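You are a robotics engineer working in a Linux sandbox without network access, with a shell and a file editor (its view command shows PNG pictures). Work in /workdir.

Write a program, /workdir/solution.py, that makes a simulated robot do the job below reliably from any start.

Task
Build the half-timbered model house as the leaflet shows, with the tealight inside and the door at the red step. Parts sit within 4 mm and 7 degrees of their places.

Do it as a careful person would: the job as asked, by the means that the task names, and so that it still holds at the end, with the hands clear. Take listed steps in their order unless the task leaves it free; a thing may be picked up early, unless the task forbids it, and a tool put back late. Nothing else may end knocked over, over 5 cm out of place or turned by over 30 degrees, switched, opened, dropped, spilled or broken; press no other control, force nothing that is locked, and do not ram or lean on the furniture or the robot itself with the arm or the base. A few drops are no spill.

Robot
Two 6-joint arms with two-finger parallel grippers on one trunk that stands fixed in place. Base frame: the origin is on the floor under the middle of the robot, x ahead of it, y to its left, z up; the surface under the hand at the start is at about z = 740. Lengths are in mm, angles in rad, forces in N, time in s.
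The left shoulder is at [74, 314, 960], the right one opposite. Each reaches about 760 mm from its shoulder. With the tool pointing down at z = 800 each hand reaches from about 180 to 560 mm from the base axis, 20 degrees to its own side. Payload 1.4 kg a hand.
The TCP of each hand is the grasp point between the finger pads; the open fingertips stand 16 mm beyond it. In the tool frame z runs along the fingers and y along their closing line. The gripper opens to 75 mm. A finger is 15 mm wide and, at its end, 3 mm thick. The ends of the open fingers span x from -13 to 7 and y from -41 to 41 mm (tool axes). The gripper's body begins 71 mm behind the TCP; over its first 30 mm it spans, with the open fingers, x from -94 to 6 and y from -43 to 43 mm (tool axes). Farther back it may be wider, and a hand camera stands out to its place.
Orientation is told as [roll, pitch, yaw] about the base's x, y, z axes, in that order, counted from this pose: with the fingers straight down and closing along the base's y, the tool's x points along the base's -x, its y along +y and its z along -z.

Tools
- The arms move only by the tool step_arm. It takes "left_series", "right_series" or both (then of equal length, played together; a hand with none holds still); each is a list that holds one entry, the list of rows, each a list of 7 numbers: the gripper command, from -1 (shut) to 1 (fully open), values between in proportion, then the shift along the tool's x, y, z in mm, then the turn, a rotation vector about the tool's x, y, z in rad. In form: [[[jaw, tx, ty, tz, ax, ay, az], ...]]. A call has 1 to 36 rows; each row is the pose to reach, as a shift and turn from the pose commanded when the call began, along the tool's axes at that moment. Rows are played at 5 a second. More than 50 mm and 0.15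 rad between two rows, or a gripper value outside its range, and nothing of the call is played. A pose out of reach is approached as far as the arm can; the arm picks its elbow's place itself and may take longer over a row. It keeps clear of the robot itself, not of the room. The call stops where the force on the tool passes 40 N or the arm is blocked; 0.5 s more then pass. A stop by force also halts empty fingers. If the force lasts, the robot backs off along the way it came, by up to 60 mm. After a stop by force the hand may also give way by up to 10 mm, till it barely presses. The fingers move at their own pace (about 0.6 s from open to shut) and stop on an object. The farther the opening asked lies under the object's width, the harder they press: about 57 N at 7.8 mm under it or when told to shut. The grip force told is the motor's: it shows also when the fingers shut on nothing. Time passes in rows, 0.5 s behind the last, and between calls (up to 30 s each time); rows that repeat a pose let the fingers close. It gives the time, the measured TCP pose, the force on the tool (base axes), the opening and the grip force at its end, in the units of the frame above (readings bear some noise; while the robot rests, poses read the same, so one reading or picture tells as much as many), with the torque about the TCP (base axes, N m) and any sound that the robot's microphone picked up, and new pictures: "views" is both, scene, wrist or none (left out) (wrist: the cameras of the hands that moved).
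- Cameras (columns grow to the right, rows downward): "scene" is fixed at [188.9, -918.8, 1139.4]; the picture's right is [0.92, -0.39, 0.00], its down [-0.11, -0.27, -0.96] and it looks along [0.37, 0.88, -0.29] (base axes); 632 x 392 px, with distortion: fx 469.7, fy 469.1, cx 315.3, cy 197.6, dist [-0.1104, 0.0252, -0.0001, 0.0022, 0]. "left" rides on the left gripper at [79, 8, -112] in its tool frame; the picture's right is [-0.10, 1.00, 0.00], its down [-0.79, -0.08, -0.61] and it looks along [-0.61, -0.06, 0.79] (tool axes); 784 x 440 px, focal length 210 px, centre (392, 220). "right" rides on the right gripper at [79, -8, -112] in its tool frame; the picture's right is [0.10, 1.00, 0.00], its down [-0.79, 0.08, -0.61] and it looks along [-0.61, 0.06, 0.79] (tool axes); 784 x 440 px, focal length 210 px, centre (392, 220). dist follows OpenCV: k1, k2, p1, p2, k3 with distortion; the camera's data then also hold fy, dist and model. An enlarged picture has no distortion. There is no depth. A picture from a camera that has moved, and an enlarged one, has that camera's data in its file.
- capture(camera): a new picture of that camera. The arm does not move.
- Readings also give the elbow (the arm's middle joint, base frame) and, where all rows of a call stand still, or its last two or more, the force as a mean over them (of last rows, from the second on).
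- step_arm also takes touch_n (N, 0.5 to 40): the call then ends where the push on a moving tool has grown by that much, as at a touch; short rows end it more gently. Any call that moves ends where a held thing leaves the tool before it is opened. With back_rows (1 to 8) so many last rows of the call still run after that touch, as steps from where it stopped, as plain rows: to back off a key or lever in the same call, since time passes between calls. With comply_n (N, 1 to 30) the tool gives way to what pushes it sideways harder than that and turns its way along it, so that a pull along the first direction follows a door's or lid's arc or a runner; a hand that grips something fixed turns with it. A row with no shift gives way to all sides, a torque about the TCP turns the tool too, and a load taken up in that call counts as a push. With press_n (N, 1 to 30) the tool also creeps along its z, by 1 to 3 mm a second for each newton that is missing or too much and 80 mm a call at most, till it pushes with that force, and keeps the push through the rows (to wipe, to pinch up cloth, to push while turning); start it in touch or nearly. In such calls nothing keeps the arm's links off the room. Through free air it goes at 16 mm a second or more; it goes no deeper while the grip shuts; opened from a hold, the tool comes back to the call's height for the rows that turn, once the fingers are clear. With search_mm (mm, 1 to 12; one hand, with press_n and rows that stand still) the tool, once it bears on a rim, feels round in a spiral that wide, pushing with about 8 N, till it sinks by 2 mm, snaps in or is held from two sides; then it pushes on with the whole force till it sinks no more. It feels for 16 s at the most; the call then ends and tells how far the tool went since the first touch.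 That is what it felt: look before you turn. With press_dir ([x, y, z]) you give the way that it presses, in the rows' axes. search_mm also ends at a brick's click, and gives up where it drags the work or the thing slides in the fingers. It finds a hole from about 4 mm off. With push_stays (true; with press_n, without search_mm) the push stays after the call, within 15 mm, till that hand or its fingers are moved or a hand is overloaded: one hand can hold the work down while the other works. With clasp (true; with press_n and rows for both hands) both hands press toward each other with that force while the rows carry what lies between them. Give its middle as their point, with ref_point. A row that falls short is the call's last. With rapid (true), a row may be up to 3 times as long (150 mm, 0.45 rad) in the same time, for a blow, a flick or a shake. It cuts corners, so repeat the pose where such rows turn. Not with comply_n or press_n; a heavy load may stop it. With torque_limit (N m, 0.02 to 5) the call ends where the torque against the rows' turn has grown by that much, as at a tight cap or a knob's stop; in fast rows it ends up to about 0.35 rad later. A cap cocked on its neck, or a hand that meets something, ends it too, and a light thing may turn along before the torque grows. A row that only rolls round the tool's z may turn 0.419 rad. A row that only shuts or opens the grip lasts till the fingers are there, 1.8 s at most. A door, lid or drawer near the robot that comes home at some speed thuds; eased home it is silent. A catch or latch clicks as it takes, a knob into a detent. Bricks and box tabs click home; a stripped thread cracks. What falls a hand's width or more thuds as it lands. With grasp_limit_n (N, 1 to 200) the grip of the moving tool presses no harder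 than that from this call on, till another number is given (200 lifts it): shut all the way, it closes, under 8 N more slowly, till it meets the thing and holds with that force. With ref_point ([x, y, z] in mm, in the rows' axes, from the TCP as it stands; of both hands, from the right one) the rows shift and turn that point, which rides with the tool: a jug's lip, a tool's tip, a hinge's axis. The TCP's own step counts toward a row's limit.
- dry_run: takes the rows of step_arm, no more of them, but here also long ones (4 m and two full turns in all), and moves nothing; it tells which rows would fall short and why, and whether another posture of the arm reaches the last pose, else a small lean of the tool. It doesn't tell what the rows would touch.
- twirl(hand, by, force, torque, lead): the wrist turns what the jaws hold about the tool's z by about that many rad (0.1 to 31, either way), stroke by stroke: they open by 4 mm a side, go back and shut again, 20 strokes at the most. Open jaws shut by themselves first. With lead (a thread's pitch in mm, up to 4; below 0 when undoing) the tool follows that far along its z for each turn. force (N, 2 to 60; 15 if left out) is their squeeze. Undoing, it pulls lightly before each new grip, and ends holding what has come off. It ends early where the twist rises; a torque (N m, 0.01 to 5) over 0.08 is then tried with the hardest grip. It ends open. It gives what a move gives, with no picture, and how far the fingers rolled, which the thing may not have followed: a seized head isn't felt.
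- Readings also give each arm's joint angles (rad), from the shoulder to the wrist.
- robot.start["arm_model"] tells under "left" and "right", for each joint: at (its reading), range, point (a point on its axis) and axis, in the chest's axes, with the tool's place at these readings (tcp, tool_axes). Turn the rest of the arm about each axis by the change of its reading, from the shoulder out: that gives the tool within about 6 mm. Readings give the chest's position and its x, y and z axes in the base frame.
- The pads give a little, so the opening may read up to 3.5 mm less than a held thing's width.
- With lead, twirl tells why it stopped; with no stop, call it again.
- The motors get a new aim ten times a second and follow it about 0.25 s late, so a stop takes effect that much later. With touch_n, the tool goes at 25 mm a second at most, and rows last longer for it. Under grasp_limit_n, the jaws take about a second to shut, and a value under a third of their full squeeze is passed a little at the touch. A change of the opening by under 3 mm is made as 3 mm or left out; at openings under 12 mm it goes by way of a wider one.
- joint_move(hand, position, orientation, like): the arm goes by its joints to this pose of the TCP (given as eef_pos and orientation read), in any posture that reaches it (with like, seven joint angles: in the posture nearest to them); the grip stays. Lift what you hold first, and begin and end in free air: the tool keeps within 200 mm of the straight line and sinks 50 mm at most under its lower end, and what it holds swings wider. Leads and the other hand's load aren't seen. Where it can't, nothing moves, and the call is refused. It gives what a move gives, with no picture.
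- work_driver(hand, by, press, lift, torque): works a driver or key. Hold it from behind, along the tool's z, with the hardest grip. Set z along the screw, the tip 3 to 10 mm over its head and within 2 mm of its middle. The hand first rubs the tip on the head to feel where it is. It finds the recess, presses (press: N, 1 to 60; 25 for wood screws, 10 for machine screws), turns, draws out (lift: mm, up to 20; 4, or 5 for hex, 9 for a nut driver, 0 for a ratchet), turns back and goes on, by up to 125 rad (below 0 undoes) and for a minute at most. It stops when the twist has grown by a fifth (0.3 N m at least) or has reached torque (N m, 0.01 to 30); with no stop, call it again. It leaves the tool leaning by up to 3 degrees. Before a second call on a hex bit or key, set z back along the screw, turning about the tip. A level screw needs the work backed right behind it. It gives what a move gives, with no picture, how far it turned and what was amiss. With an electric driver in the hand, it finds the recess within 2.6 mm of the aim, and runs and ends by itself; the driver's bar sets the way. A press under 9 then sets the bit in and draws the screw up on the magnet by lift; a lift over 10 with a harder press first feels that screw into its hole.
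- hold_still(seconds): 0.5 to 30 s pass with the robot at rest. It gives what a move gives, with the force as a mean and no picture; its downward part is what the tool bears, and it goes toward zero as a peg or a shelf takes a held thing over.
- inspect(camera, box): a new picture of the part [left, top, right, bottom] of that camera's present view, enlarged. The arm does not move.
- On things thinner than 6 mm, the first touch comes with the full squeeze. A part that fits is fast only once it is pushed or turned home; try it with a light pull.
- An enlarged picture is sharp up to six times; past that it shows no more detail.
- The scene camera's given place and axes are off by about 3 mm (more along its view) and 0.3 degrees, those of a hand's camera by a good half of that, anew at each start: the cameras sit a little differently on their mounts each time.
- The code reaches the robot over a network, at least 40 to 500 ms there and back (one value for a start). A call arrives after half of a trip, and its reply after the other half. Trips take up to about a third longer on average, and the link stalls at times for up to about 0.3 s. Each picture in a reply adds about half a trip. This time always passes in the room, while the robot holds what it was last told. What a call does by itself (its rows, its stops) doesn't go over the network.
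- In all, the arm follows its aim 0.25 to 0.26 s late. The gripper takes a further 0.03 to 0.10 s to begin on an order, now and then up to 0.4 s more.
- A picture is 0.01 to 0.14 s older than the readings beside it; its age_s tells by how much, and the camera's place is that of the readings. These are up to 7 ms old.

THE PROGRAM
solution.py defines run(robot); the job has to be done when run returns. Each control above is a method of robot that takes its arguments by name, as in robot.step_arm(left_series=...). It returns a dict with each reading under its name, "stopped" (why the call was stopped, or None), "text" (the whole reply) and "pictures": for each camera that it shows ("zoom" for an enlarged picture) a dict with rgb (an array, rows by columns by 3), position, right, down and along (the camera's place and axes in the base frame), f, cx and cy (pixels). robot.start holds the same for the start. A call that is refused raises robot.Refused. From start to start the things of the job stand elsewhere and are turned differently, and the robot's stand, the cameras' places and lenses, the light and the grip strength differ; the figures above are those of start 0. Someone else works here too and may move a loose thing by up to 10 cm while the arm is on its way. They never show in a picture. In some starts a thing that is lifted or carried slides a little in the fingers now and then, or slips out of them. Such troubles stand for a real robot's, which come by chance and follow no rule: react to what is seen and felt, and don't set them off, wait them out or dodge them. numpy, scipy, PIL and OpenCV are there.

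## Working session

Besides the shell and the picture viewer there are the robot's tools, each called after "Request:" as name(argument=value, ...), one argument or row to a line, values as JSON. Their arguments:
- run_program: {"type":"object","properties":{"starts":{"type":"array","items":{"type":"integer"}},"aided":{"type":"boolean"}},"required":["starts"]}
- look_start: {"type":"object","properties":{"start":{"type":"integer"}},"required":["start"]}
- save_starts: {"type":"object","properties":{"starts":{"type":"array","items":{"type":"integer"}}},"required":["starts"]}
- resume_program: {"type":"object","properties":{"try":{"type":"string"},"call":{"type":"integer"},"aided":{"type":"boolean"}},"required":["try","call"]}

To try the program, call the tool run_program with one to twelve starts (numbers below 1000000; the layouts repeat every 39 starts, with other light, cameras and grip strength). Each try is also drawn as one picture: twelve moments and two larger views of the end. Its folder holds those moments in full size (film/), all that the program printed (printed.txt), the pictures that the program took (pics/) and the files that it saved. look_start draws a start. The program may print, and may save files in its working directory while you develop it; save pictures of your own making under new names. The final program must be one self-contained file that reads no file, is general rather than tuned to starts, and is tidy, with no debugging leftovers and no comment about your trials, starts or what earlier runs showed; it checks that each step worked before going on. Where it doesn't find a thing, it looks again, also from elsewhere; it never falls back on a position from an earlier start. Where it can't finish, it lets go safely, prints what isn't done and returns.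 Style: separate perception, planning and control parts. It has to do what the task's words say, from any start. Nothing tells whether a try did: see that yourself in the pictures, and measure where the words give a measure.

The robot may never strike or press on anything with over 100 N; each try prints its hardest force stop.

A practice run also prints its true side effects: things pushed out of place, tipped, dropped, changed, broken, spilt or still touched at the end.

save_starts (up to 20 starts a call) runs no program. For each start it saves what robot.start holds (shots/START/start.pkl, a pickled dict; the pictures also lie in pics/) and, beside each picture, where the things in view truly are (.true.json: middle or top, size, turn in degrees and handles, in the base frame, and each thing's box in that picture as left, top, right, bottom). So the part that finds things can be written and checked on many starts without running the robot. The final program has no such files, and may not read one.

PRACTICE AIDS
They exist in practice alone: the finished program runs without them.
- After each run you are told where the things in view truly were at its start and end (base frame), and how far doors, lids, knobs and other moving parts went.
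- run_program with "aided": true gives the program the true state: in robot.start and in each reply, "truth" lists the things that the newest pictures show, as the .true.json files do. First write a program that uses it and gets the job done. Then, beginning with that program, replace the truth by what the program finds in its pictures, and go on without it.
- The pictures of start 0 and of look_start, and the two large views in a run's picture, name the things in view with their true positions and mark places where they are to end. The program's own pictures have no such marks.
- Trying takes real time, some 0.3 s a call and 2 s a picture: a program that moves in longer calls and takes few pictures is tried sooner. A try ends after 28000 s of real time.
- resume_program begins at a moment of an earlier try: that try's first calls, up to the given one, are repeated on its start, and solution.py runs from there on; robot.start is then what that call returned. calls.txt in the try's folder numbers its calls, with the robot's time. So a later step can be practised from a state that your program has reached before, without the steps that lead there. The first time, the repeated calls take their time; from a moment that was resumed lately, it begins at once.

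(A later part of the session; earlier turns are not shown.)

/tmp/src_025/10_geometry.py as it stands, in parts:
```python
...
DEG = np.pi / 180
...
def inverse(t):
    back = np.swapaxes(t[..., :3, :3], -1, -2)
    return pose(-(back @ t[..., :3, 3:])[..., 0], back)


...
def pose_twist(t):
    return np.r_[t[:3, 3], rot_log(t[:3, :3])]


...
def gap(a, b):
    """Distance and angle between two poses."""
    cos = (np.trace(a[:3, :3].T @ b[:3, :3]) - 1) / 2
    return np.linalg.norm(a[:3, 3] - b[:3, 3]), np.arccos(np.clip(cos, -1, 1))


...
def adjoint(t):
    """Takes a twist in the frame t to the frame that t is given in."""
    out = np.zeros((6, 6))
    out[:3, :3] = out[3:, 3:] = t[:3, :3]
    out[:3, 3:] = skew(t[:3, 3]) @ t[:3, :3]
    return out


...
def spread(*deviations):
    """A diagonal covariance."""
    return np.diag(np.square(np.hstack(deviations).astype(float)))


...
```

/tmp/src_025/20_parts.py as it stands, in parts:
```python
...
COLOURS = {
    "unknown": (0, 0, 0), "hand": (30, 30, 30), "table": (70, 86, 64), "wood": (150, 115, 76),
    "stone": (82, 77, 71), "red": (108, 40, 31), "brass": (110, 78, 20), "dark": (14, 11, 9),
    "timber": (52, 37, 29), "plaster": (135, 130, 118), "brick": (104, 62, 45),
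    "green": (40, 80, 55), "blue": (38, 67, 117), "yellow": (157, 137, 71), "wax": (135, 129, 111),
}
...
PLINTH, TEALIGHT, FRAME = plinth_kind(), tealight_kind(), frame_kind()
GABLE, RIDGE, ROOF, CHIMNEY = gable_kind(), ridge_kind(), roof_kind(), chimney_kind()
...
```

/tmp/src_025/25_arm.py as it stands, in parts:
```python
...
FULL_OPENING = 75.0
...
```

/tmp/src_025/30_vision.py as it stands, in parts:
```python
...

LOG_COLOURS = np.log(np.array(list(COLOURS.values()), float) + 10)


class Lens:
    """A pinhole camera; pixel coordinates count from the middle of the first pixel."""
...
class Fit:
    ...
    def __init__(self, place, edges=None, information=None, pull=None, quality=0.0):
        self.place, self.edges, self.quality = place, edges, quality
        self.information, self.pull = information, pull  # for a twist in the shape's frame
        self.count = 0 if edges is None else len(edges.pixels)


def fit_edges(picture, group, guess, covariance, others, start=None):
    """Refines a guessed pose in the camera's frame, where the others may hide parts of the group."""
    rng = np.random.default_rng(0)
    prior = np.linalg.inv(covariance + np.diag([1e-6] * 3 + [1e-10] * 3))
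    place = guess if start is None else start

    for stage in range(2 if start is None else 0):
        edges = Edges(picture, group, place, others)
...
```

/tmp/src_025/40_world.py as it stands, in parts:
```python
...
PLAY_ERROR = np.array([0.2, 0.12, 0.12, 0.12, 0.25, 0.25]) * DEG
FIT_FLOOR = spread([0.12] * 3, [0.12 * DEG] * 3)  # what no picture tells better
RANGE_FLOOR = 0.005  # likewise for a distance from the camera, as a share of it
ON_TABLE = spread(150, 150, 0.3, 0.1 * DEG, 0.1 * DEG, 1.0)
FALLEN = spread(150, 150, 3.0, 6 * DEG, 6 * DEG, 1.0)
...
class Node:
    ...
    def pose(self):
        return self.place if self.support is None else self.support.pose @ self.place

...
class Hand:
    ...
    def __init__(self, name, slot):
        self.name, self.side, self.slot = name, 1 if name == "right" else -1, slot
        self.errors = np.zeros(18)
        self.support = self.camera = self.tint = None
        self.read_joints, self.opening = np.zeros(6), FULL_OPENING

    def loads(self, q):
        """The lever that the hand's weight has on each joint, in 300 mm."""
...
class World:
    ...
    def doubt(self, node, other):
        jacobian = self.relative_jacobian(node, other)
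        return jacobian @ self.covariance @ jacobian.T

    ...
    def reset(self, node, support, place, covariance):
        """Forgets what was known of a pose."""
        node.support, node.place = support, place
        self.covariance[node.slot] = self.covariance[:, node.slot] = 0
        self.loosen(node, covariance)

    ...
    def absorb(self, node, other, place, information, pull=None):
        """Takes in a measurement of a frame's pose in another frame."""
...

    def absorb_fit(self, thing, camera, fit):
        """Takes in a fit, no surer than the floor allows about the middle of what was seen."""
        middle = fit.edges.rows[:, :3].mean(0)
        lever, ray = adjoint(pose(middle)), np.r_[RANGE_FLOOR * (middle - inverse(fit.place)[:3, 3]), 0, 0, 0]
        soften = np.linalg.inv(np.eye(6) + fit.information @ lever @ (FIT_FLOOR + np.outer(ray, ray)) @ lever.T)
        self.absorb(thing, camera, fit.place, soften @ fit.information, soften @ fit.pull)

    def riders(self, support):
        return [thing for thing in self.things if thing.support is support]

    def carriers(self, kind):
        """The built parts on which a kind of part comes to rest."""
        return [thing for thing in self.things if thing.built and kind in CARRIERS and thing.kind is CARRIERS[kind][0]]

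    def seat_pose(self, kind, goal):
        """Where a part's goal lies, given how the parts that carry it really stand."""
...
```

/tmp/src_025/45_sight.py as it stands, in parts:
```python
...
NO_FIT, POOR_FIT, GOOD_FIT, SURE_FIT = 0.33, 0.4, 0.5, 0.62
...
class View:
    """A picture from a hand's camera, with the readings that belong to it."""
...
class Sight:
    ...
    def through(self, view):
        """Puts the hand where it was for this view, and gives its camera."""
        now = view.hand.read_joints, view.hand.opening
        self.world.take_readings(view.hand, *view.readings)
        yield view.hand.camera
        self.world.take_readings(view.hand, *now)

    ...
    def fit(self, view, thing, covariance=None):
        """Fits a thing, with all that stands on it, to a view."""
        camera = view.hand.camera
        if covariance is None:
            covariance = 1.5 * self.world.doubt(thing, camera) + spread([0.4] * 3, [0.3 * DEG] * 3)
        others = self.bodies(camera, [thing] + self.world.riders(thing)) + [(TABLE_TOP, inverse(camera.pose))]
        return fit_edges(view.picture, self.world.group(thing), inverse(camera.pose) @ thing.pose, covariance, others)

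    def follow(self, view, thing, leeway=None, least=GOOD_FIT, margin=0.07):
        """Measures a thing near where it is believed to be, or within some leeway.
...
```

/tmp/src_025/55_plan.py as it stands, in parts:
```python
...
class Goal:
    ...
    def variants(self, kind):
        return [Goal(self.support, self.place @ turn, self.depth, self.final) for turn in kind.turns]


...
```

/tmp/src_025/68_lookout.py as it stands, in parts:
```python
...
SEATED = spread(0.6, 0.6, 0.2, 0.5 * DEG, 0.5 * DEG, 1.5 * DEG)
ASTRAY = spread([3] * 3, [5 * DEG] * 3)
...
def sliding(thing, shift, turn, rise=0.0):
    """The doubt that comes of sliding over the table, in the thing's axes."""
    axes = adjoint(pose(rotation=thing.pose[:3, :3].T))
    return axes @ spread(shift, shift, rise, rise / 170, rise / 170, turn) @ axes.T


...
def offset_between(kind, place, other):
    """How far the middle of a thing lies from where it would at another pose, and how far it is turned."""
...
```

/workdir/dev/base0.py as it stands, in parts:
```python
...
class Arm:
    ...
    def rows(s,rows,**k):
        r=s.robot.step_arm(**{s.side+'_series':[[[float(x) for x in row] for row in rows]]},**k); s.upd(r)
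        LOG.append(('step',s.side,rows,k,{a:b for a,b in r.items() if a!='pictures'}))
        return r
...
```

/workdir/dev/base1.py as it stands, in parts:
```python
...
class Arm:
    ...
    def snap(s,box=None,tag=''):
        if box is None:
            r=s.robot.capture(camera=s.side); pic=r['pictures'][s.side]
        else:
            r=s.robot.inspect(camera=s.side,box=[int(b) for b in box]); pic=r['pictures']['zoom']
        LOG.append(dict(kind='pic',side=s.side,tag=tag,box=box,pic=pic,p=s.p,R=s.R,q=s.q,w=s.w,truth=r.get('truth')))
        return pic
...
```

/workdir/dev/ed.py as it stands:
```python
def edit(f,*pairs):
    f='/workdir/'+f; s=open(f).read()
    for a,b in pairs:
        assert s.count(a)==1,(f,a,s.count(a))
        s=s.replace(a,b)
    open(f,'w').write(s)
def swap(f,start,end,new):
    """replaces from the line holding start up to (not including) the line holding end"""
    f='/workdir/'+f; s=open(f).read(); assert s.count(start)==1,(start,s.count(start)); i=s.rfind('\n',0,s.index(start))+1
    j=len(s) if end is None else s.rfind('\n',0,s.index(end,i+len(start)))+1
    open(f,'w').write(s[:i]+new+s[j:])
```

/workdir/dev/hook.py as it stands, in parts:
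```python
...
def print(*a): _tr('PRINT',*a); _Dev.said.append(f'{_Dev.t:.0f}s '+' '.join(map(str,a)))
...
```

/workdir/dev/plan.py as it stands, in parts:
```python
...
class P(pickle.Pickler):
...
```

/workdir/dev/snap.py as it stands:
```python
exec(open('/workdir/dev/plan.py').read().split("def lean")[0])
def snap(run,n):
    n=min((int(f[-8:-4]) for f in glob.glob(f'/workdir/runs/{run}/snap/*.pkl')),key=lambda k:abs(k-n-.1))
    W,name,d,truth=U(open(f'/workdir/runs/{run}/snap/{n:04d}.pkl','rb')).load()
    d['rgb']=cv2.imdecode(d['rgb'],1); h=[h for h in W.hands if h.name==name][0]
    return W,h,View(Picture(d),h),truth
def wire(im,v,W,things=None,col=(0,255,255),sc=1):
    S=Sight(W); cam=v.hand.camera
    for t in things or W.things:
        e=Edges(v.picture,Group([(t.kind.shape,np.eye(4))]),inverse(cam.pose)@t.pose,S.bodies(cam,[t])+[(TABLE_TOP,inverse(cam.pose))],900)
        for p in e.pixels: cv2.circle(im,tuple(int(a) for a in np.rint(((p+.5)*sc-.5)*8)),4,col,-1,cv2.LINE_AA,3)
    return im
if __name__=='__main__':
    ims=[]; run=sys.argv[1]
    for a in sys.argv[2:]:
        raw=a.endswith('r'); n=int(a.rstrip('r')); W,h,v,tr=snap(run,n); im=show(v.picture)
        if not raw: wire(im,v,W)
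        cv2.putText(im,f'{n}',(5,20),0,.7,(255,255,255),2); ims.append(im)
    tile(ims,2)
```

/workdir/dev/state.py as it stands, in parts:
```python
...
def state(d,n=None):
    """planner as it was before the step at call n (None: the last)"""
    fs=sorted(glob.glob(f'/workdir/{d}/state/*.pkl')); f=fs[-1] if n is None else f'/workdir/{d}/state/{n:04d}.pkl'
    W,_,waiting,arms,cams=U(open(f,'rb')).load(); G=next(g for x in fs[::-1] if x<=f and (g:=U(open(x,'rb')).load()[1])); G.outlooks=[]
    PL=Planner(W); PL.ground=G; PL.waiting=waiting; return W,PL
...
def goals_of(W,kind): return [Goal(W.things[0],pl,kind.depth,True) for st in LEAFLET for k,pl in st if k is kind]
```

View /workdir/v/m.png

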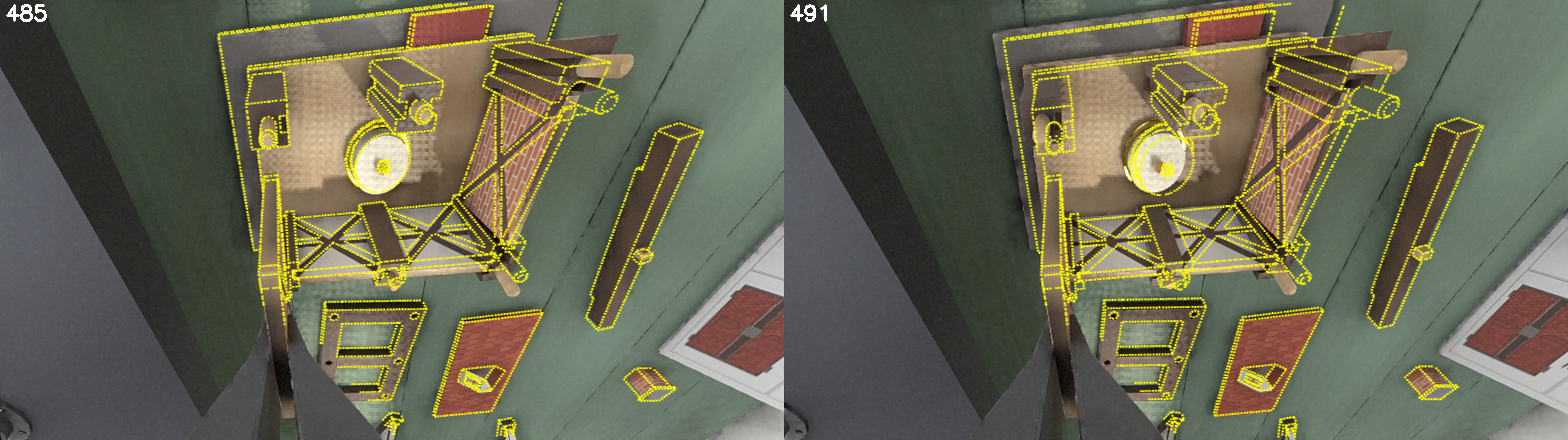

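```bash
cd /workdir && grep -E "SET|DONE|PRINT" runs/025_start180/trace.txt | awk '$1>640 && $1<960' | cut -c1-110;  grep -E "view" runs/025_start180/trace.txt | awk '$1>690 && $1<960' | awk '{printf "%s:%s:%s ", $2,$4,$6}'; python3 dev/snap.py 025_start180 477r 482r 479r 482
```

```text
 774.7 c398 PRINT Setback: the wall post isn't where it was.
 817.8 c415 SET brick panel (277,145,764 y87) cost 0.6 lean 10 
 828.8 c419 PRINT Setback: the plinth isn't where it was.
 840.1 c424 SET brick panel (279,145,764 y87) cost 1.0 lean 10 
 850.3 c427 PRINT Setback: the plinth isn't where it was.
 862.0 c432 SET brick panel (279,147,764 y87) cost 1.0 lean 10 
 872.7 c435 PRINT Setback: the plinth isn't where it was.
 884.5 c440 SET brick panel (557,306,743 y-91) cost 0.4 lean 10 REST
 927.2 c463 DONE brick panel [-0.3 0.0 0.0][-0.2 -0.1 -0.1]
 944.6 c473 SET brick panel (278,146,764 y87) cost 0.6 lean 10 
 956.2 c477 PRINT Setback: the plinth isn't where it was.
c355:left:2.5 c356:right:3.9 c359:left:2.5 c360:right:3.9 c363:left:2.5 c364:right:3.9 c367:left:2.5 c368:right:3.9 c371:left:2.5 c372:right:3.9 c374:left:2.6 c375:right:3.9 c378:left:2.5 c379:right:3.9 c382:left:2.5 c383:right:3.9 c397:left:2.1 c398:right:3.9 c399:left:2.0 c400:right:3.0 c403:left:2.1 c405:left:2.1 c408:left:2.2 c411:left:2.0 c419:left:1.6 c420:left:2.2 c421:right:2.7 c424:left:1.9 c427:left:1.6 c428:left:2.2 c429:right:3.0 c432:left:2.0 c435:left:1.6 c436:left:2.2 c437:right:2.5 c440:left:2.1 c443:left:2.0 c446:left:2.6 c450:left:2.6 c453:left:2.6 c463:left:2.3 c466:left:2.1 c469:left:2.0 c477:left:1.6 c478:left:2.2 c479:right:2.6 
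```

View /workdir/v/m.png

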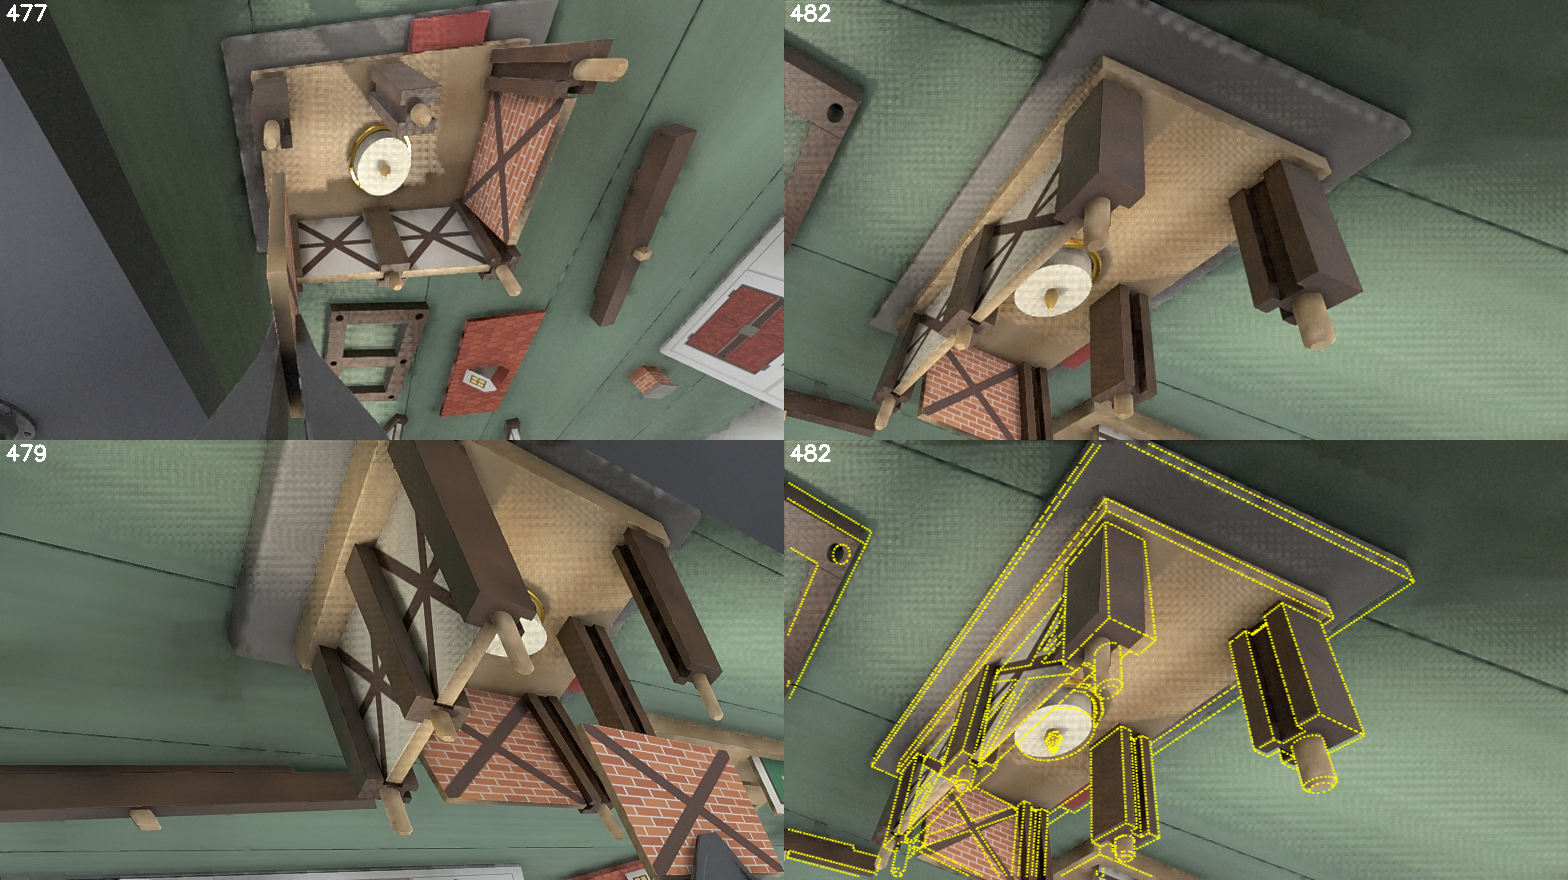

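```bash
cd /workdir && cat > /tmp/t70.py <<'E'
exec(open('/workdir/dev/state.py').read())
for n in (300,330,355,383,397,399,400,403,405,408,411,419,420,477):
    W,h,v,tr=snap('025_start180',n)
    print(n,' '.join(f"{t.kind.name[:2]}({t.seat.place[0,3]:.0f},{t.seat.place[1,3]:.0f}):{offset_between(t.kind,t.place,t.seat.place)[0]:.1f}/{offset_between(t.kind,t.place,t.seat.place)[1]/DEG:.1f}" for t in W.things if t.built and t.kind is not TEALIGHT))
E
python3 /tmp/t70.py; grep -vE "view|settle|travel" runs/025_start180/trace.txt | awk '$1>770 && $1<830' | cut -c1-130 | tail -n 50
```

```text
300 pl(38,45):1.0/0.9 co(-75,-45):0.5/0.3 co(75,-45):0.3/0.3 co(75,45):0.3/0.4 co(-75,45):0.4/0.2 wa(0,45):0.2/0.4 wa(0,-45):0.2/0.4
330 pl(38,45):1.1/0.9 pl(-38,45):0.4/0.9 co(-75,-45):0.5/0.3 co(75,-45):0.3/0.3 co(75,45):0.3/0.4 co(-75,45):0.4/0.2 wa(0,45):0.2/0.4 wa(0,-45):0.2/0.4
355 pl(38,45):1.1/0.9 pl(-38,45):0.4/0.9 co(-75,-45):0.5/0.3 co(75,-45):0.3/0.3 co(75,45):0.3/0.4 co(-75,45):0.4/0.2 wa(0,45):0.2/0.4 wa(0,-45):0.2/0.4
383 pl(38,45):1.1/0.9 pl(-38,45):0.5/0.9 co(-75,-45):0.5/0.3 co(75,-45):0.3/0.3 co(75,45):0.3/0.4 co(-75,45):0.4/0.2 wa(0,45):0.2/0.4 wa(0,-45):0.2/0.4
397 pl(38,45):1.1/0.9 pl(-38,45):0.5/0.9 co(-75,-45):0.5/0.3 co(75,-45):0.3/0.3 co(75,45):0.3/0.4 co(-75,45):0.4/0.2 wa(0,45):0.2/0.4 wa(0,-45):0.2/0.4
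399 pl(38,45):1.1/0.9 pl(-38,45):0.4/0.9 br(-75,0):0.4/3.7 co(-75,-45):0.5/0.3 co(75,-45):0.3/0.3 co(75,45):0.3/0.4 co(-75,45):0.4/0.2 wa(0,-45):0.2/0.4
400 pl(38,45):1.1/0.9 pl(-38,45):0.4/0.9 br(-75,0):0.4/3.7 co(-75,-45):0.5/0.3 co(75,-45):0.3/0.3 co(75,45):0.3/0.4 co(-75,45):0.4/0.2 wa(0,-45):0.2/0.4
403 pl(38,45):1.1/0.9 pl(-38,45):0.4/0.9 br(-75,0):0.4/3.7 co(-75,-45):0.5/0.3 co(75,-45):0.3/0.3 co(75,45):0.3/0.4 co(-75,45):0.4/0.2 wa(0,-45):0.2/0.4
405 pl(38,45):1.1/0.9 pl(-38,45):0.4/0.9 br(-75,0):0.4/3.7 co(-75,-45):0.5/0.3 co(75,-45):0.3/0.3 co(75,45):0.3/0.4 co(-75,45):0.4/0.2 wa(0,-45):0.2/0.4
408 pl(38,45):1.1/0.9 pl(-38,45):0.4/0.9 br(-75,0):0.4/3.7 co(-75,-45):0.5/0.3 co(75,-45):0.3/0.3 co(75,45):0.3/0.4 co(-75,45):0.4/0.2 wa(0,45):3.0/4.5 wa(0,-45):0.2/0.4
411 pl(38,45):1.1/0.9 pl(-38,45):0.4/0.9 br(-75,0):0.4/3.7 co(-75,-45):0.5/0.3 co(75,-45):0.3/0.3 co(75,45):0.3/0.4 co(-75,45):0.4/0.2 wa(0,45):3.0/4.5 wa(0,-45):0.2/0.4
419 pl(38,45):1.1/0.9 pl(-38,45):0.4/0.9 br(-75,0):0.4/3.7 co(-75,-45):0.5/0.3 co(75,-45):0.3/0.3 co(75,45):0.3/0.4 co(-75,45):0.4/0.2 wa(0,45):3.0/4.4 wa(0,-45):0.2/0.4
420 pl(38,45):1.1/0.9 pl(-38,45):0.4/0.9 br(-75,0):0.4/3.7 co(-75,-45):0.5/0.3 co(75,-45):0.3/0.3 co(75,45):0.3/0.4 co(-75,45):0.4/0.2 wa(0,45):3.0/4.4 wa(0,-45):0.2/0.4
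477 pl(38,45):1.1/0.9 pl(-38,45):0.4/0.9 br(-75,0):0.4/3.7 co(-75,-45):0.5/0.3 co(75,-45):0.3/0.3 co(75,45):0.3/0.4 co(-75,45):0.4/0.2 wa(0,45):3.0/4.5 wa(0,-45):0.2/0.4
 792.0 c403     fit wall post q0.34 n112 [-6.2 -1.4 -5.9][-4.9 -1.6 -0.2] wide
 792.0 c403     fit wall post q0.40 n216 [-13.7 5.2 1.3][-3.6 10.8 -1.8] wide
 792.0 c403     fit wall post q0.32 n115 [-4.0 -0.5 1.4][-2.5 2.7 -3.9] wide
 792.0 c403     fit wall post q0.39 n217 [8.5 -10.6 6.3][1.5 -9.4 4.0] wide
 792.0 c403     fit wall post q0.33 n118 [-4.0 4.9 -0.9][-4.5 3.7 3.0] wide
 792.0 c403     fit wall post q0.34 n166 [10.4 0.7 4.6][-2.2 -6.1 0.9] wide
 792.0 c403     fit wall post q0.37 n95 [5.8 -8.9 4.5][-6.4 -2.3 -12.0] wide
 792.0 c403     fit wall post q0.27 n201 [0.3 2.1 4.4][-5.7 -2.2 2.3] wide
 792.0 c403     fit wall post q0.27 n30 [-8.2 4.0 -0.1][0.1 0.1 -0.8] wide
 792.0 c403     fit wall post q0.40 n130 [11.8 -11.0 4.4][-7.0 -8.8 -10.1] wide
 792.0 c403     fit wall post q0.49 n65 [3.4 -2.9 3.9][-4.0 -6.6 17.3] wide
 792.0 c403     fit wall post q0.58 n109 [12.4 -2.3 -2.6][-5.5 -9.2 5.9] wide
 792.0 c403     fit wall post q0.37 n50 [7.3 5.8 4.3][1.2 -8.2 -3.5] wide
 792.0 c403     fit wall post q0.23 n211 [-6.1 -7.1 0.3][0.0 0.1 -4.8] wide
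 792.0 c403     fit wall post q0.26 n161 [5.3 8.5 -1.0][5.8 -3.4 9.2] wide
 792.0 c403     fit wall post q0.27 n267 [8.8 -10.4 0.7][-7.0 -7.3 -0.4] wide
 792.0 c403     fit wall post q0.31 n193 [0.6 -1.7 0.6][-0.2 0.0 10.7] wide
 792.0 c403     fit wall post q0.20 n257 [-4.9 -5.0 -1.9][-5.3 0.2 1.4] wide
 792.0 c403     fit wall post q0.25 n117 [3.7 -10.6 4.9][2.7 0.7 -1.3] wide
 792.0 c403     fit wall post q0.33 n114 [0.1 -3.8 -1.9][-1.7 -0.9 -1.7] wide
 792.0 c403     fit wall post q0.27 n239 [-1.7 -3.0 -3.0][-6.0 0.1 -3.9] wide
 792.0 c403     fit wall post q0.29 n171 [3.2 13.8 -1.6][7.3 -0.3 7.5] wide
 792.0 c403     fit wall post q0.35 n167 [10.7 -10.1 2.8][-7.4 -10.3 -0.8] wide
 792.0 c403     fit wall post q0.27 n184 [2.4 -11.9 4.0][-6.2 10.0 -0.1] wide
 798.6 c405     fit plinth q0.58 n484 [-0.7 2.3 0.4][0.2 0.2 -0.0] 
 798.6 c405     fit plinth q0.58 n484 [-0.7 2.3 0.4][0.1 0.2 0.1] wide
 798.6 c405     fit wall post q0.35 n151 [0.6 -0.3 0.1][0.6 -0.2 -0.3] 
 798.6 c405     fit wall post q0.70 n144 [-0.2 0.1 -0.8][4.2 1.3 0.6] wide
 798.6 c405 FOUND wall post (350,97,764 y-2) up [-0.0 0.1 1.0]
 798.6 c405 TAKE brick panel left (558,306,743 y-91) cost 0.4 lean 10 slack 0 grip [0.0 0.0 62.0] cpu 142
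 804.6 c408     fit panel rack q0.78 n596 [-1.6 -1.7 -0.9][-0.3 0.1 0.1] 
 804.6 c408     fit panel rack q0.78 n596 [-1.6 -1.7 -0.9][-0.3 0.1 0.1] wide
 804.6 c408     fit brick panel q0.60 n363 [-0.3 -0.1 -0.1][-0.1 0.1 0.4] 
 807.6 c409   glide miss [-0.2 -1.1 4.1] w 30.0
 808.9 c411     fit panel rack q0.79 n586 [-0.2 -0.3 -0.2][-0.1 0.1 -0.0] 
 808.9 c411     fit panel rack q0.79 n587 [-0.2 -0.3 -0.2][-0.0 0.1 -0.0] wide
 808.9 c411     fit brick panel q0.56 n391 [0.0 -0.0 0.3][-0.0 0.1 0.1] 
 816.0 c414   jaw 0 -> 5.0 grip 58.0
 817.8 c415   glide miss [0.2 0.1 -0.9] w 5.0
 817.8 c415 SET brick panel (277,145,764 y87) cost 0.6 lean 10 
 828.8 c419     fit plinth q0.46 n514 [0.0 0.6 3.2][0.2 -0.3 0.1] 
 828.8 c419     fit plinth q0.46 n504 [0.1 0.5 3.3][0.2 -0.3 0.0] wide
 828.8 c419 PRINT Setback: the plinth isn't where it was.
 828.8 c419 SEARCH plinth (352,141,740 y177)
 828.8 c421     fit plinth q0.40 n518 [1.0 0.5 2.7][0.6 -0.4 -0.8] wide
 828.8 c421     fit plinth q0.30 n524 [-0.4 -1.4 1.4][-0.3 -0.0 -1.8] wide
 828.8 c421     fit plinth q0.29 n532 [0.6 -0.0 1.6][-0.3 0.1 -1.3] wide
 828.8 c421     fit plinth q0.40 n520 [-0.2 -1.1 2.7][0.6 -0.4 -0.3] wide
 828.8 c421     fit plinth q0.28 n408 [0.4 1.5 -0.9][0.5 0.7 0.6] wide
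 828.8 c421     fit plinth q0.24 n469 [-0.6 -1.7 -2.1][-0.6 0.0 0.6] wide
```

```bash
cd /workdir && cat > /tmp/e1.py <<'E'
exec(open('dev/ed.py').read())
swap('src/40_world.py','    def absorb_fit(self, thing, camera, fit):','    def riders(self, support):','''    def absorb_fit(self, thing, camera, fit):
        self.absorb(thing, camera, fit.place, *fit.softened)

    def odds_of_move(self, thing, camera, fit, leeway):
        """How much likelier a fit is if the thing has moved within some leeway, as a logarithm."""
        information, pull = fit.softened
        told = information @ pose_twist(inverse(thing.pose) @ camera.pose @ fit.place) + pull

        def evidence(doubt):
            gain = np.eye(6) + information @ doubt
            return (told @ doubt @ np.linalg.solve(gain, told) - np.log(np.linalg.det(gain))) / 2

        return evidence(self.doubt(thing, camera) + leeway) - evidence(self.doubt(thing, camera))

''')
edit('src/40_world.py',('''FIT_FLOOR = spread([0.12] * 3, [0.12 * DEG] * 3)  # what no picture tells better
RANGE_FLOOR = 0.005  # likewise for a distance from the camera, as a share of it
''',''),
('''        self.read_joints, self.opening = np.zeros(6), FULL_OPENING
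''','''        self.read_joints, self.opening = np.zeros(6), FULL_OPENING
        self.snags = []  # the tool's poses at which a step went wrong
'''))
edit('src/30_vision.py',('''LOG_COLOURS = np.log(np.array(list(COLOURS.values()), float) + 10)
''','''LOG_COLOURS = np.log(np.array(list(COLOURS.values()), float) + 10)
FIT_FLOOR = spread([0.12] * 3, [0.12 * DEG] * 3)  # what no picture tells better
RANGE_FLOOR = 0.005  # likewise for a distance from the camera, as a share of it
'''),
('''        self.count = 0 if edges is None else len(edges.pixels)
''','''        self.count = 0 if edges is None else len(edges.pixels)

    @property
    def softened(self):
        """Its information and pull, no surer than the floors allow about the middle of what was seen."""
        middle = self.edges.rows[:, :3].mean(0)
        lever, ray = adjoint(pose(middle)), np.r_[RANGE_FLOOR * (middle - inverse(self.place)[:3, 3]), 0, 0, 0]
        soften = np.linalg.inv(np.eye(6) + self.information @ lever @ (FIT_FLOOR + np.outer(ray, ray)) @ lever.T)
        return soften @ self.information, soften @ self.pull
'''))
E
python3 /tmp/e1.py; ./build.sh dev/hook.py; sed -n 1,30p dev/plan.py; cat dev/new.py
cat > /tmp/t71.py <<'E'
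exec(open('/workdir/dev/state.py').read())
import re
out=open(f'/tmp/t71_{sys.argv[1]}.txt','w')
for run in sys.argv[2:]:
    L=open(f'/workdir/runs/{run}/trace.txt').read().split('\n'); final=False
    for l in L:
        if ' SET ' in l: final='REST' not in l
        if ' DONE ' in l and final:
            n=int(l.split()[1][1:]); name=l.split('DONE ')[1].split(' [')[0]
            W,h,v2,tr=snap(run,n); _,h1,v1,_=snap(run,n-1)
            v1=View(v1.picture,[x for x in W.hands if x.name==h1.name][0]); S=Sight(W); P=W.things[0]
            t=[x for x in W.things if x.support is P and not x.built and x.kind.name==name][0]
            g=min((gv for gg in goals_of(W,t.kind) for gv in gg.variants(t.kind)),key=lambda g:gap(g.place,t.place)[0]+100*gap(g.place,t.place)[1])
            W.reset(t,P,inverse(P.pose)@W.seat_pose(t.kind,g),SEATED)
            def rep(tag,v,t):
                with S.through(v) as cam:
                    f=S.fit(v,t)
                    if f.count<30: return
                    wd=S.fit(v,t,W.doubt(t,cam)+ASTRAY+spread([.4]*3,[.3*DEG]*3))
                    goal=g.pose if t.seat is None else t.seat.pose
                    o=offset_between(t.kind,cam.pose@wd.place,goal)
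                    print(run,n,tag,t.kind.name.replace(' ','_'),v.hand.name,f.count,'%.2f %.2f'%(f.quality,wd.quality),'%.1f'%W.odds_of_move(t,cam,f,ASTRAY),'%.1f'%(W.odds_of_move(t,cam,wd,ASTRAY) if wd.count>12 else 0),'%.1f %.1f'%(o[0],o[1]/DEG),file=out,flush=True)
            for k,v in enumerate((v1,v2)):
                if S.follow(v,P,sliding(P,8,5*DEG)) is not False:
                    rep('new%d'%k,v,t); S.follow(v,t,ASTRAY,GOOD_FIT,0.1)
            if t.kind in (GABLE,RIDGE,ROOF,CHIMNEY):
                for o in W.things:
                    if o.built and o.kind in (GABLE,RIDGE,ROOF,FRAME):
                        for k,v in enumerate((v1,v2)): rep('old%d'%k,v,o)
E
(python3 /tmp/t71.py a 025_start{188,189,174,182,159,161} 021_start135 &  python3 /tmp/t71.py b 025_start{191,171,166,178,183,180} 021_start{155,150}; wait) 2>&1 | tail -n 5; cat /tmp/t71_?.txt | wc -l
```

```text
exec(open('/workdir/dev/surv.py').read().split("if __name__")[0])
KINDS={k.name:k for k in globals().values() if isinstance(k,Kind)}
class P(pickle.Pickler):
    def persistent_id(s,o): return o.name if isinstance(o,Kind) else '#'+o.__name__ if isinstance(o,type) and o.__module__==Kind.__module__ else None
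class U(pickle.Unpickler):
    def persistent_load(s,n): return globals()[n[1:]] if n[0]=='#' else KINDS[n]
def world(s):
    f=f'/workdir/cache/w{s}.pkl'
    if not os.path.exists(f):
        W,V=load(s); S,out=survey(W,V); G=Ground(S,V); G.outlooks=None; P(open(f,'wb')).dump((W,G))
    W,G=U(open(f,"rb")).load()
    for t in W.things: t.__dict__.pop("built",0); t.seat=None; t.futile=set(); t.haunts=[]; t.fumbles=0
    return W,G
def lean(T): return np.arccos(-T[2,2])/DEG
def dry(s,verbose=True):
    W,G=world(s); PL=Planner(W); PL.ground=G; plinth=W.things[0]; t0=time.time()
    for h in W.hands: PL.waiting[h]=np.array([-.8,0,1.4,1.4,1.57,0])
    f=lambda p:'(%d,%d,%d)'%(p[0,3],p[1,3],yaw_of(p)/DEG); p0=plinth.pose; rng=np.random.default_rng(s); acts=''
    def shove(sh):
        tw=pose_twist(sh.path[-1]); sh.thing.place=sh.thing.pose@twist_pose(tw*np.r_[1+rng.normal(size=2)*.1,0,0,0,1+rng.normal()*.15])
        if verbose: print('  shove',sh.thing.kind.name,sh.hand.name,f(sh.thing.pose),'lean %.0f'%lean(sh.tools[0]))
    for _ in range(14):
        mv,site=plan_site(PL,plinth)
        if verbose: print('site',f(site),f'{time.time()-t0:.1f}')
        if mv is None: break
        if isinstance(mv,Shove): shove(mv); acts+=mv.hand.name[0]
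        else: mv.thing.place=mv.setting.goal.place; acts+='['+mv.thing.kind.name[:2]+']'
    txt=f'{s}: {f(p0)}->{f(plinth.pose)} {acts} {time.time()-t0:.0f}s |'
    for h in W.hands:
        q=waiting_joints(PL.room(h),plinth.pose,rng); PL.waiting[h]=q; W.take_readings(h,q,75)
import os; os.environ['OPENBLAS_NUM_THREADS']='1'
import sys,pickle,glob,time,json
import numpy as np; np.set_printoptions(suppress=True,linewidth=180,precision=2)
for f in sorted(glob.glob('/workdir/src/*.py')): exec(compile(open(f).read(),f,'exec'))
def show(pic,sc=1):
    im=cv2.resize(pic.rgb[...,::-1],None,fx=sc,fy=sc,interpolation=cv2.INTER_CUBIC); return (255*(im/255.)**0.7).astype(np.uint8)
def draw(im,e,sc=1):
    if e is None: return im
    for p,k in zip(e.pixels,getattr(e,'match',np.ones(len(e.pixels)))):
        cv2.circle(im,tuple(int(v) for v in np.rint(((p+.5)*sc-.5)*8)),5,(0,255,0) if k>.5 else (255,0,255),-1,cv2.LINE_AA,3)
    return im
def tile(ims,cols,out='v/m.png',sc=1):
    h=max(i.shape[0] for i in ims); w=max(i.shape[1] for i in ims)
    M=np.zeros((-(-len(ims)//cols)*h,cols*w,3),np.uint8)
    for k,i in enumerate(ims): M[k//cols*h:k//cols*h+i.shape[0],k%cols*w:k%cols*w+i.shape[1]]=i
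    cv2.imwrite('/workdir/'+out,M if sc==1 else cv2.resize(M,None,fx=sc,fy=sc,interpolation=cv2.INTER_AREA))
cv2.setNumThreads(1)
959
```

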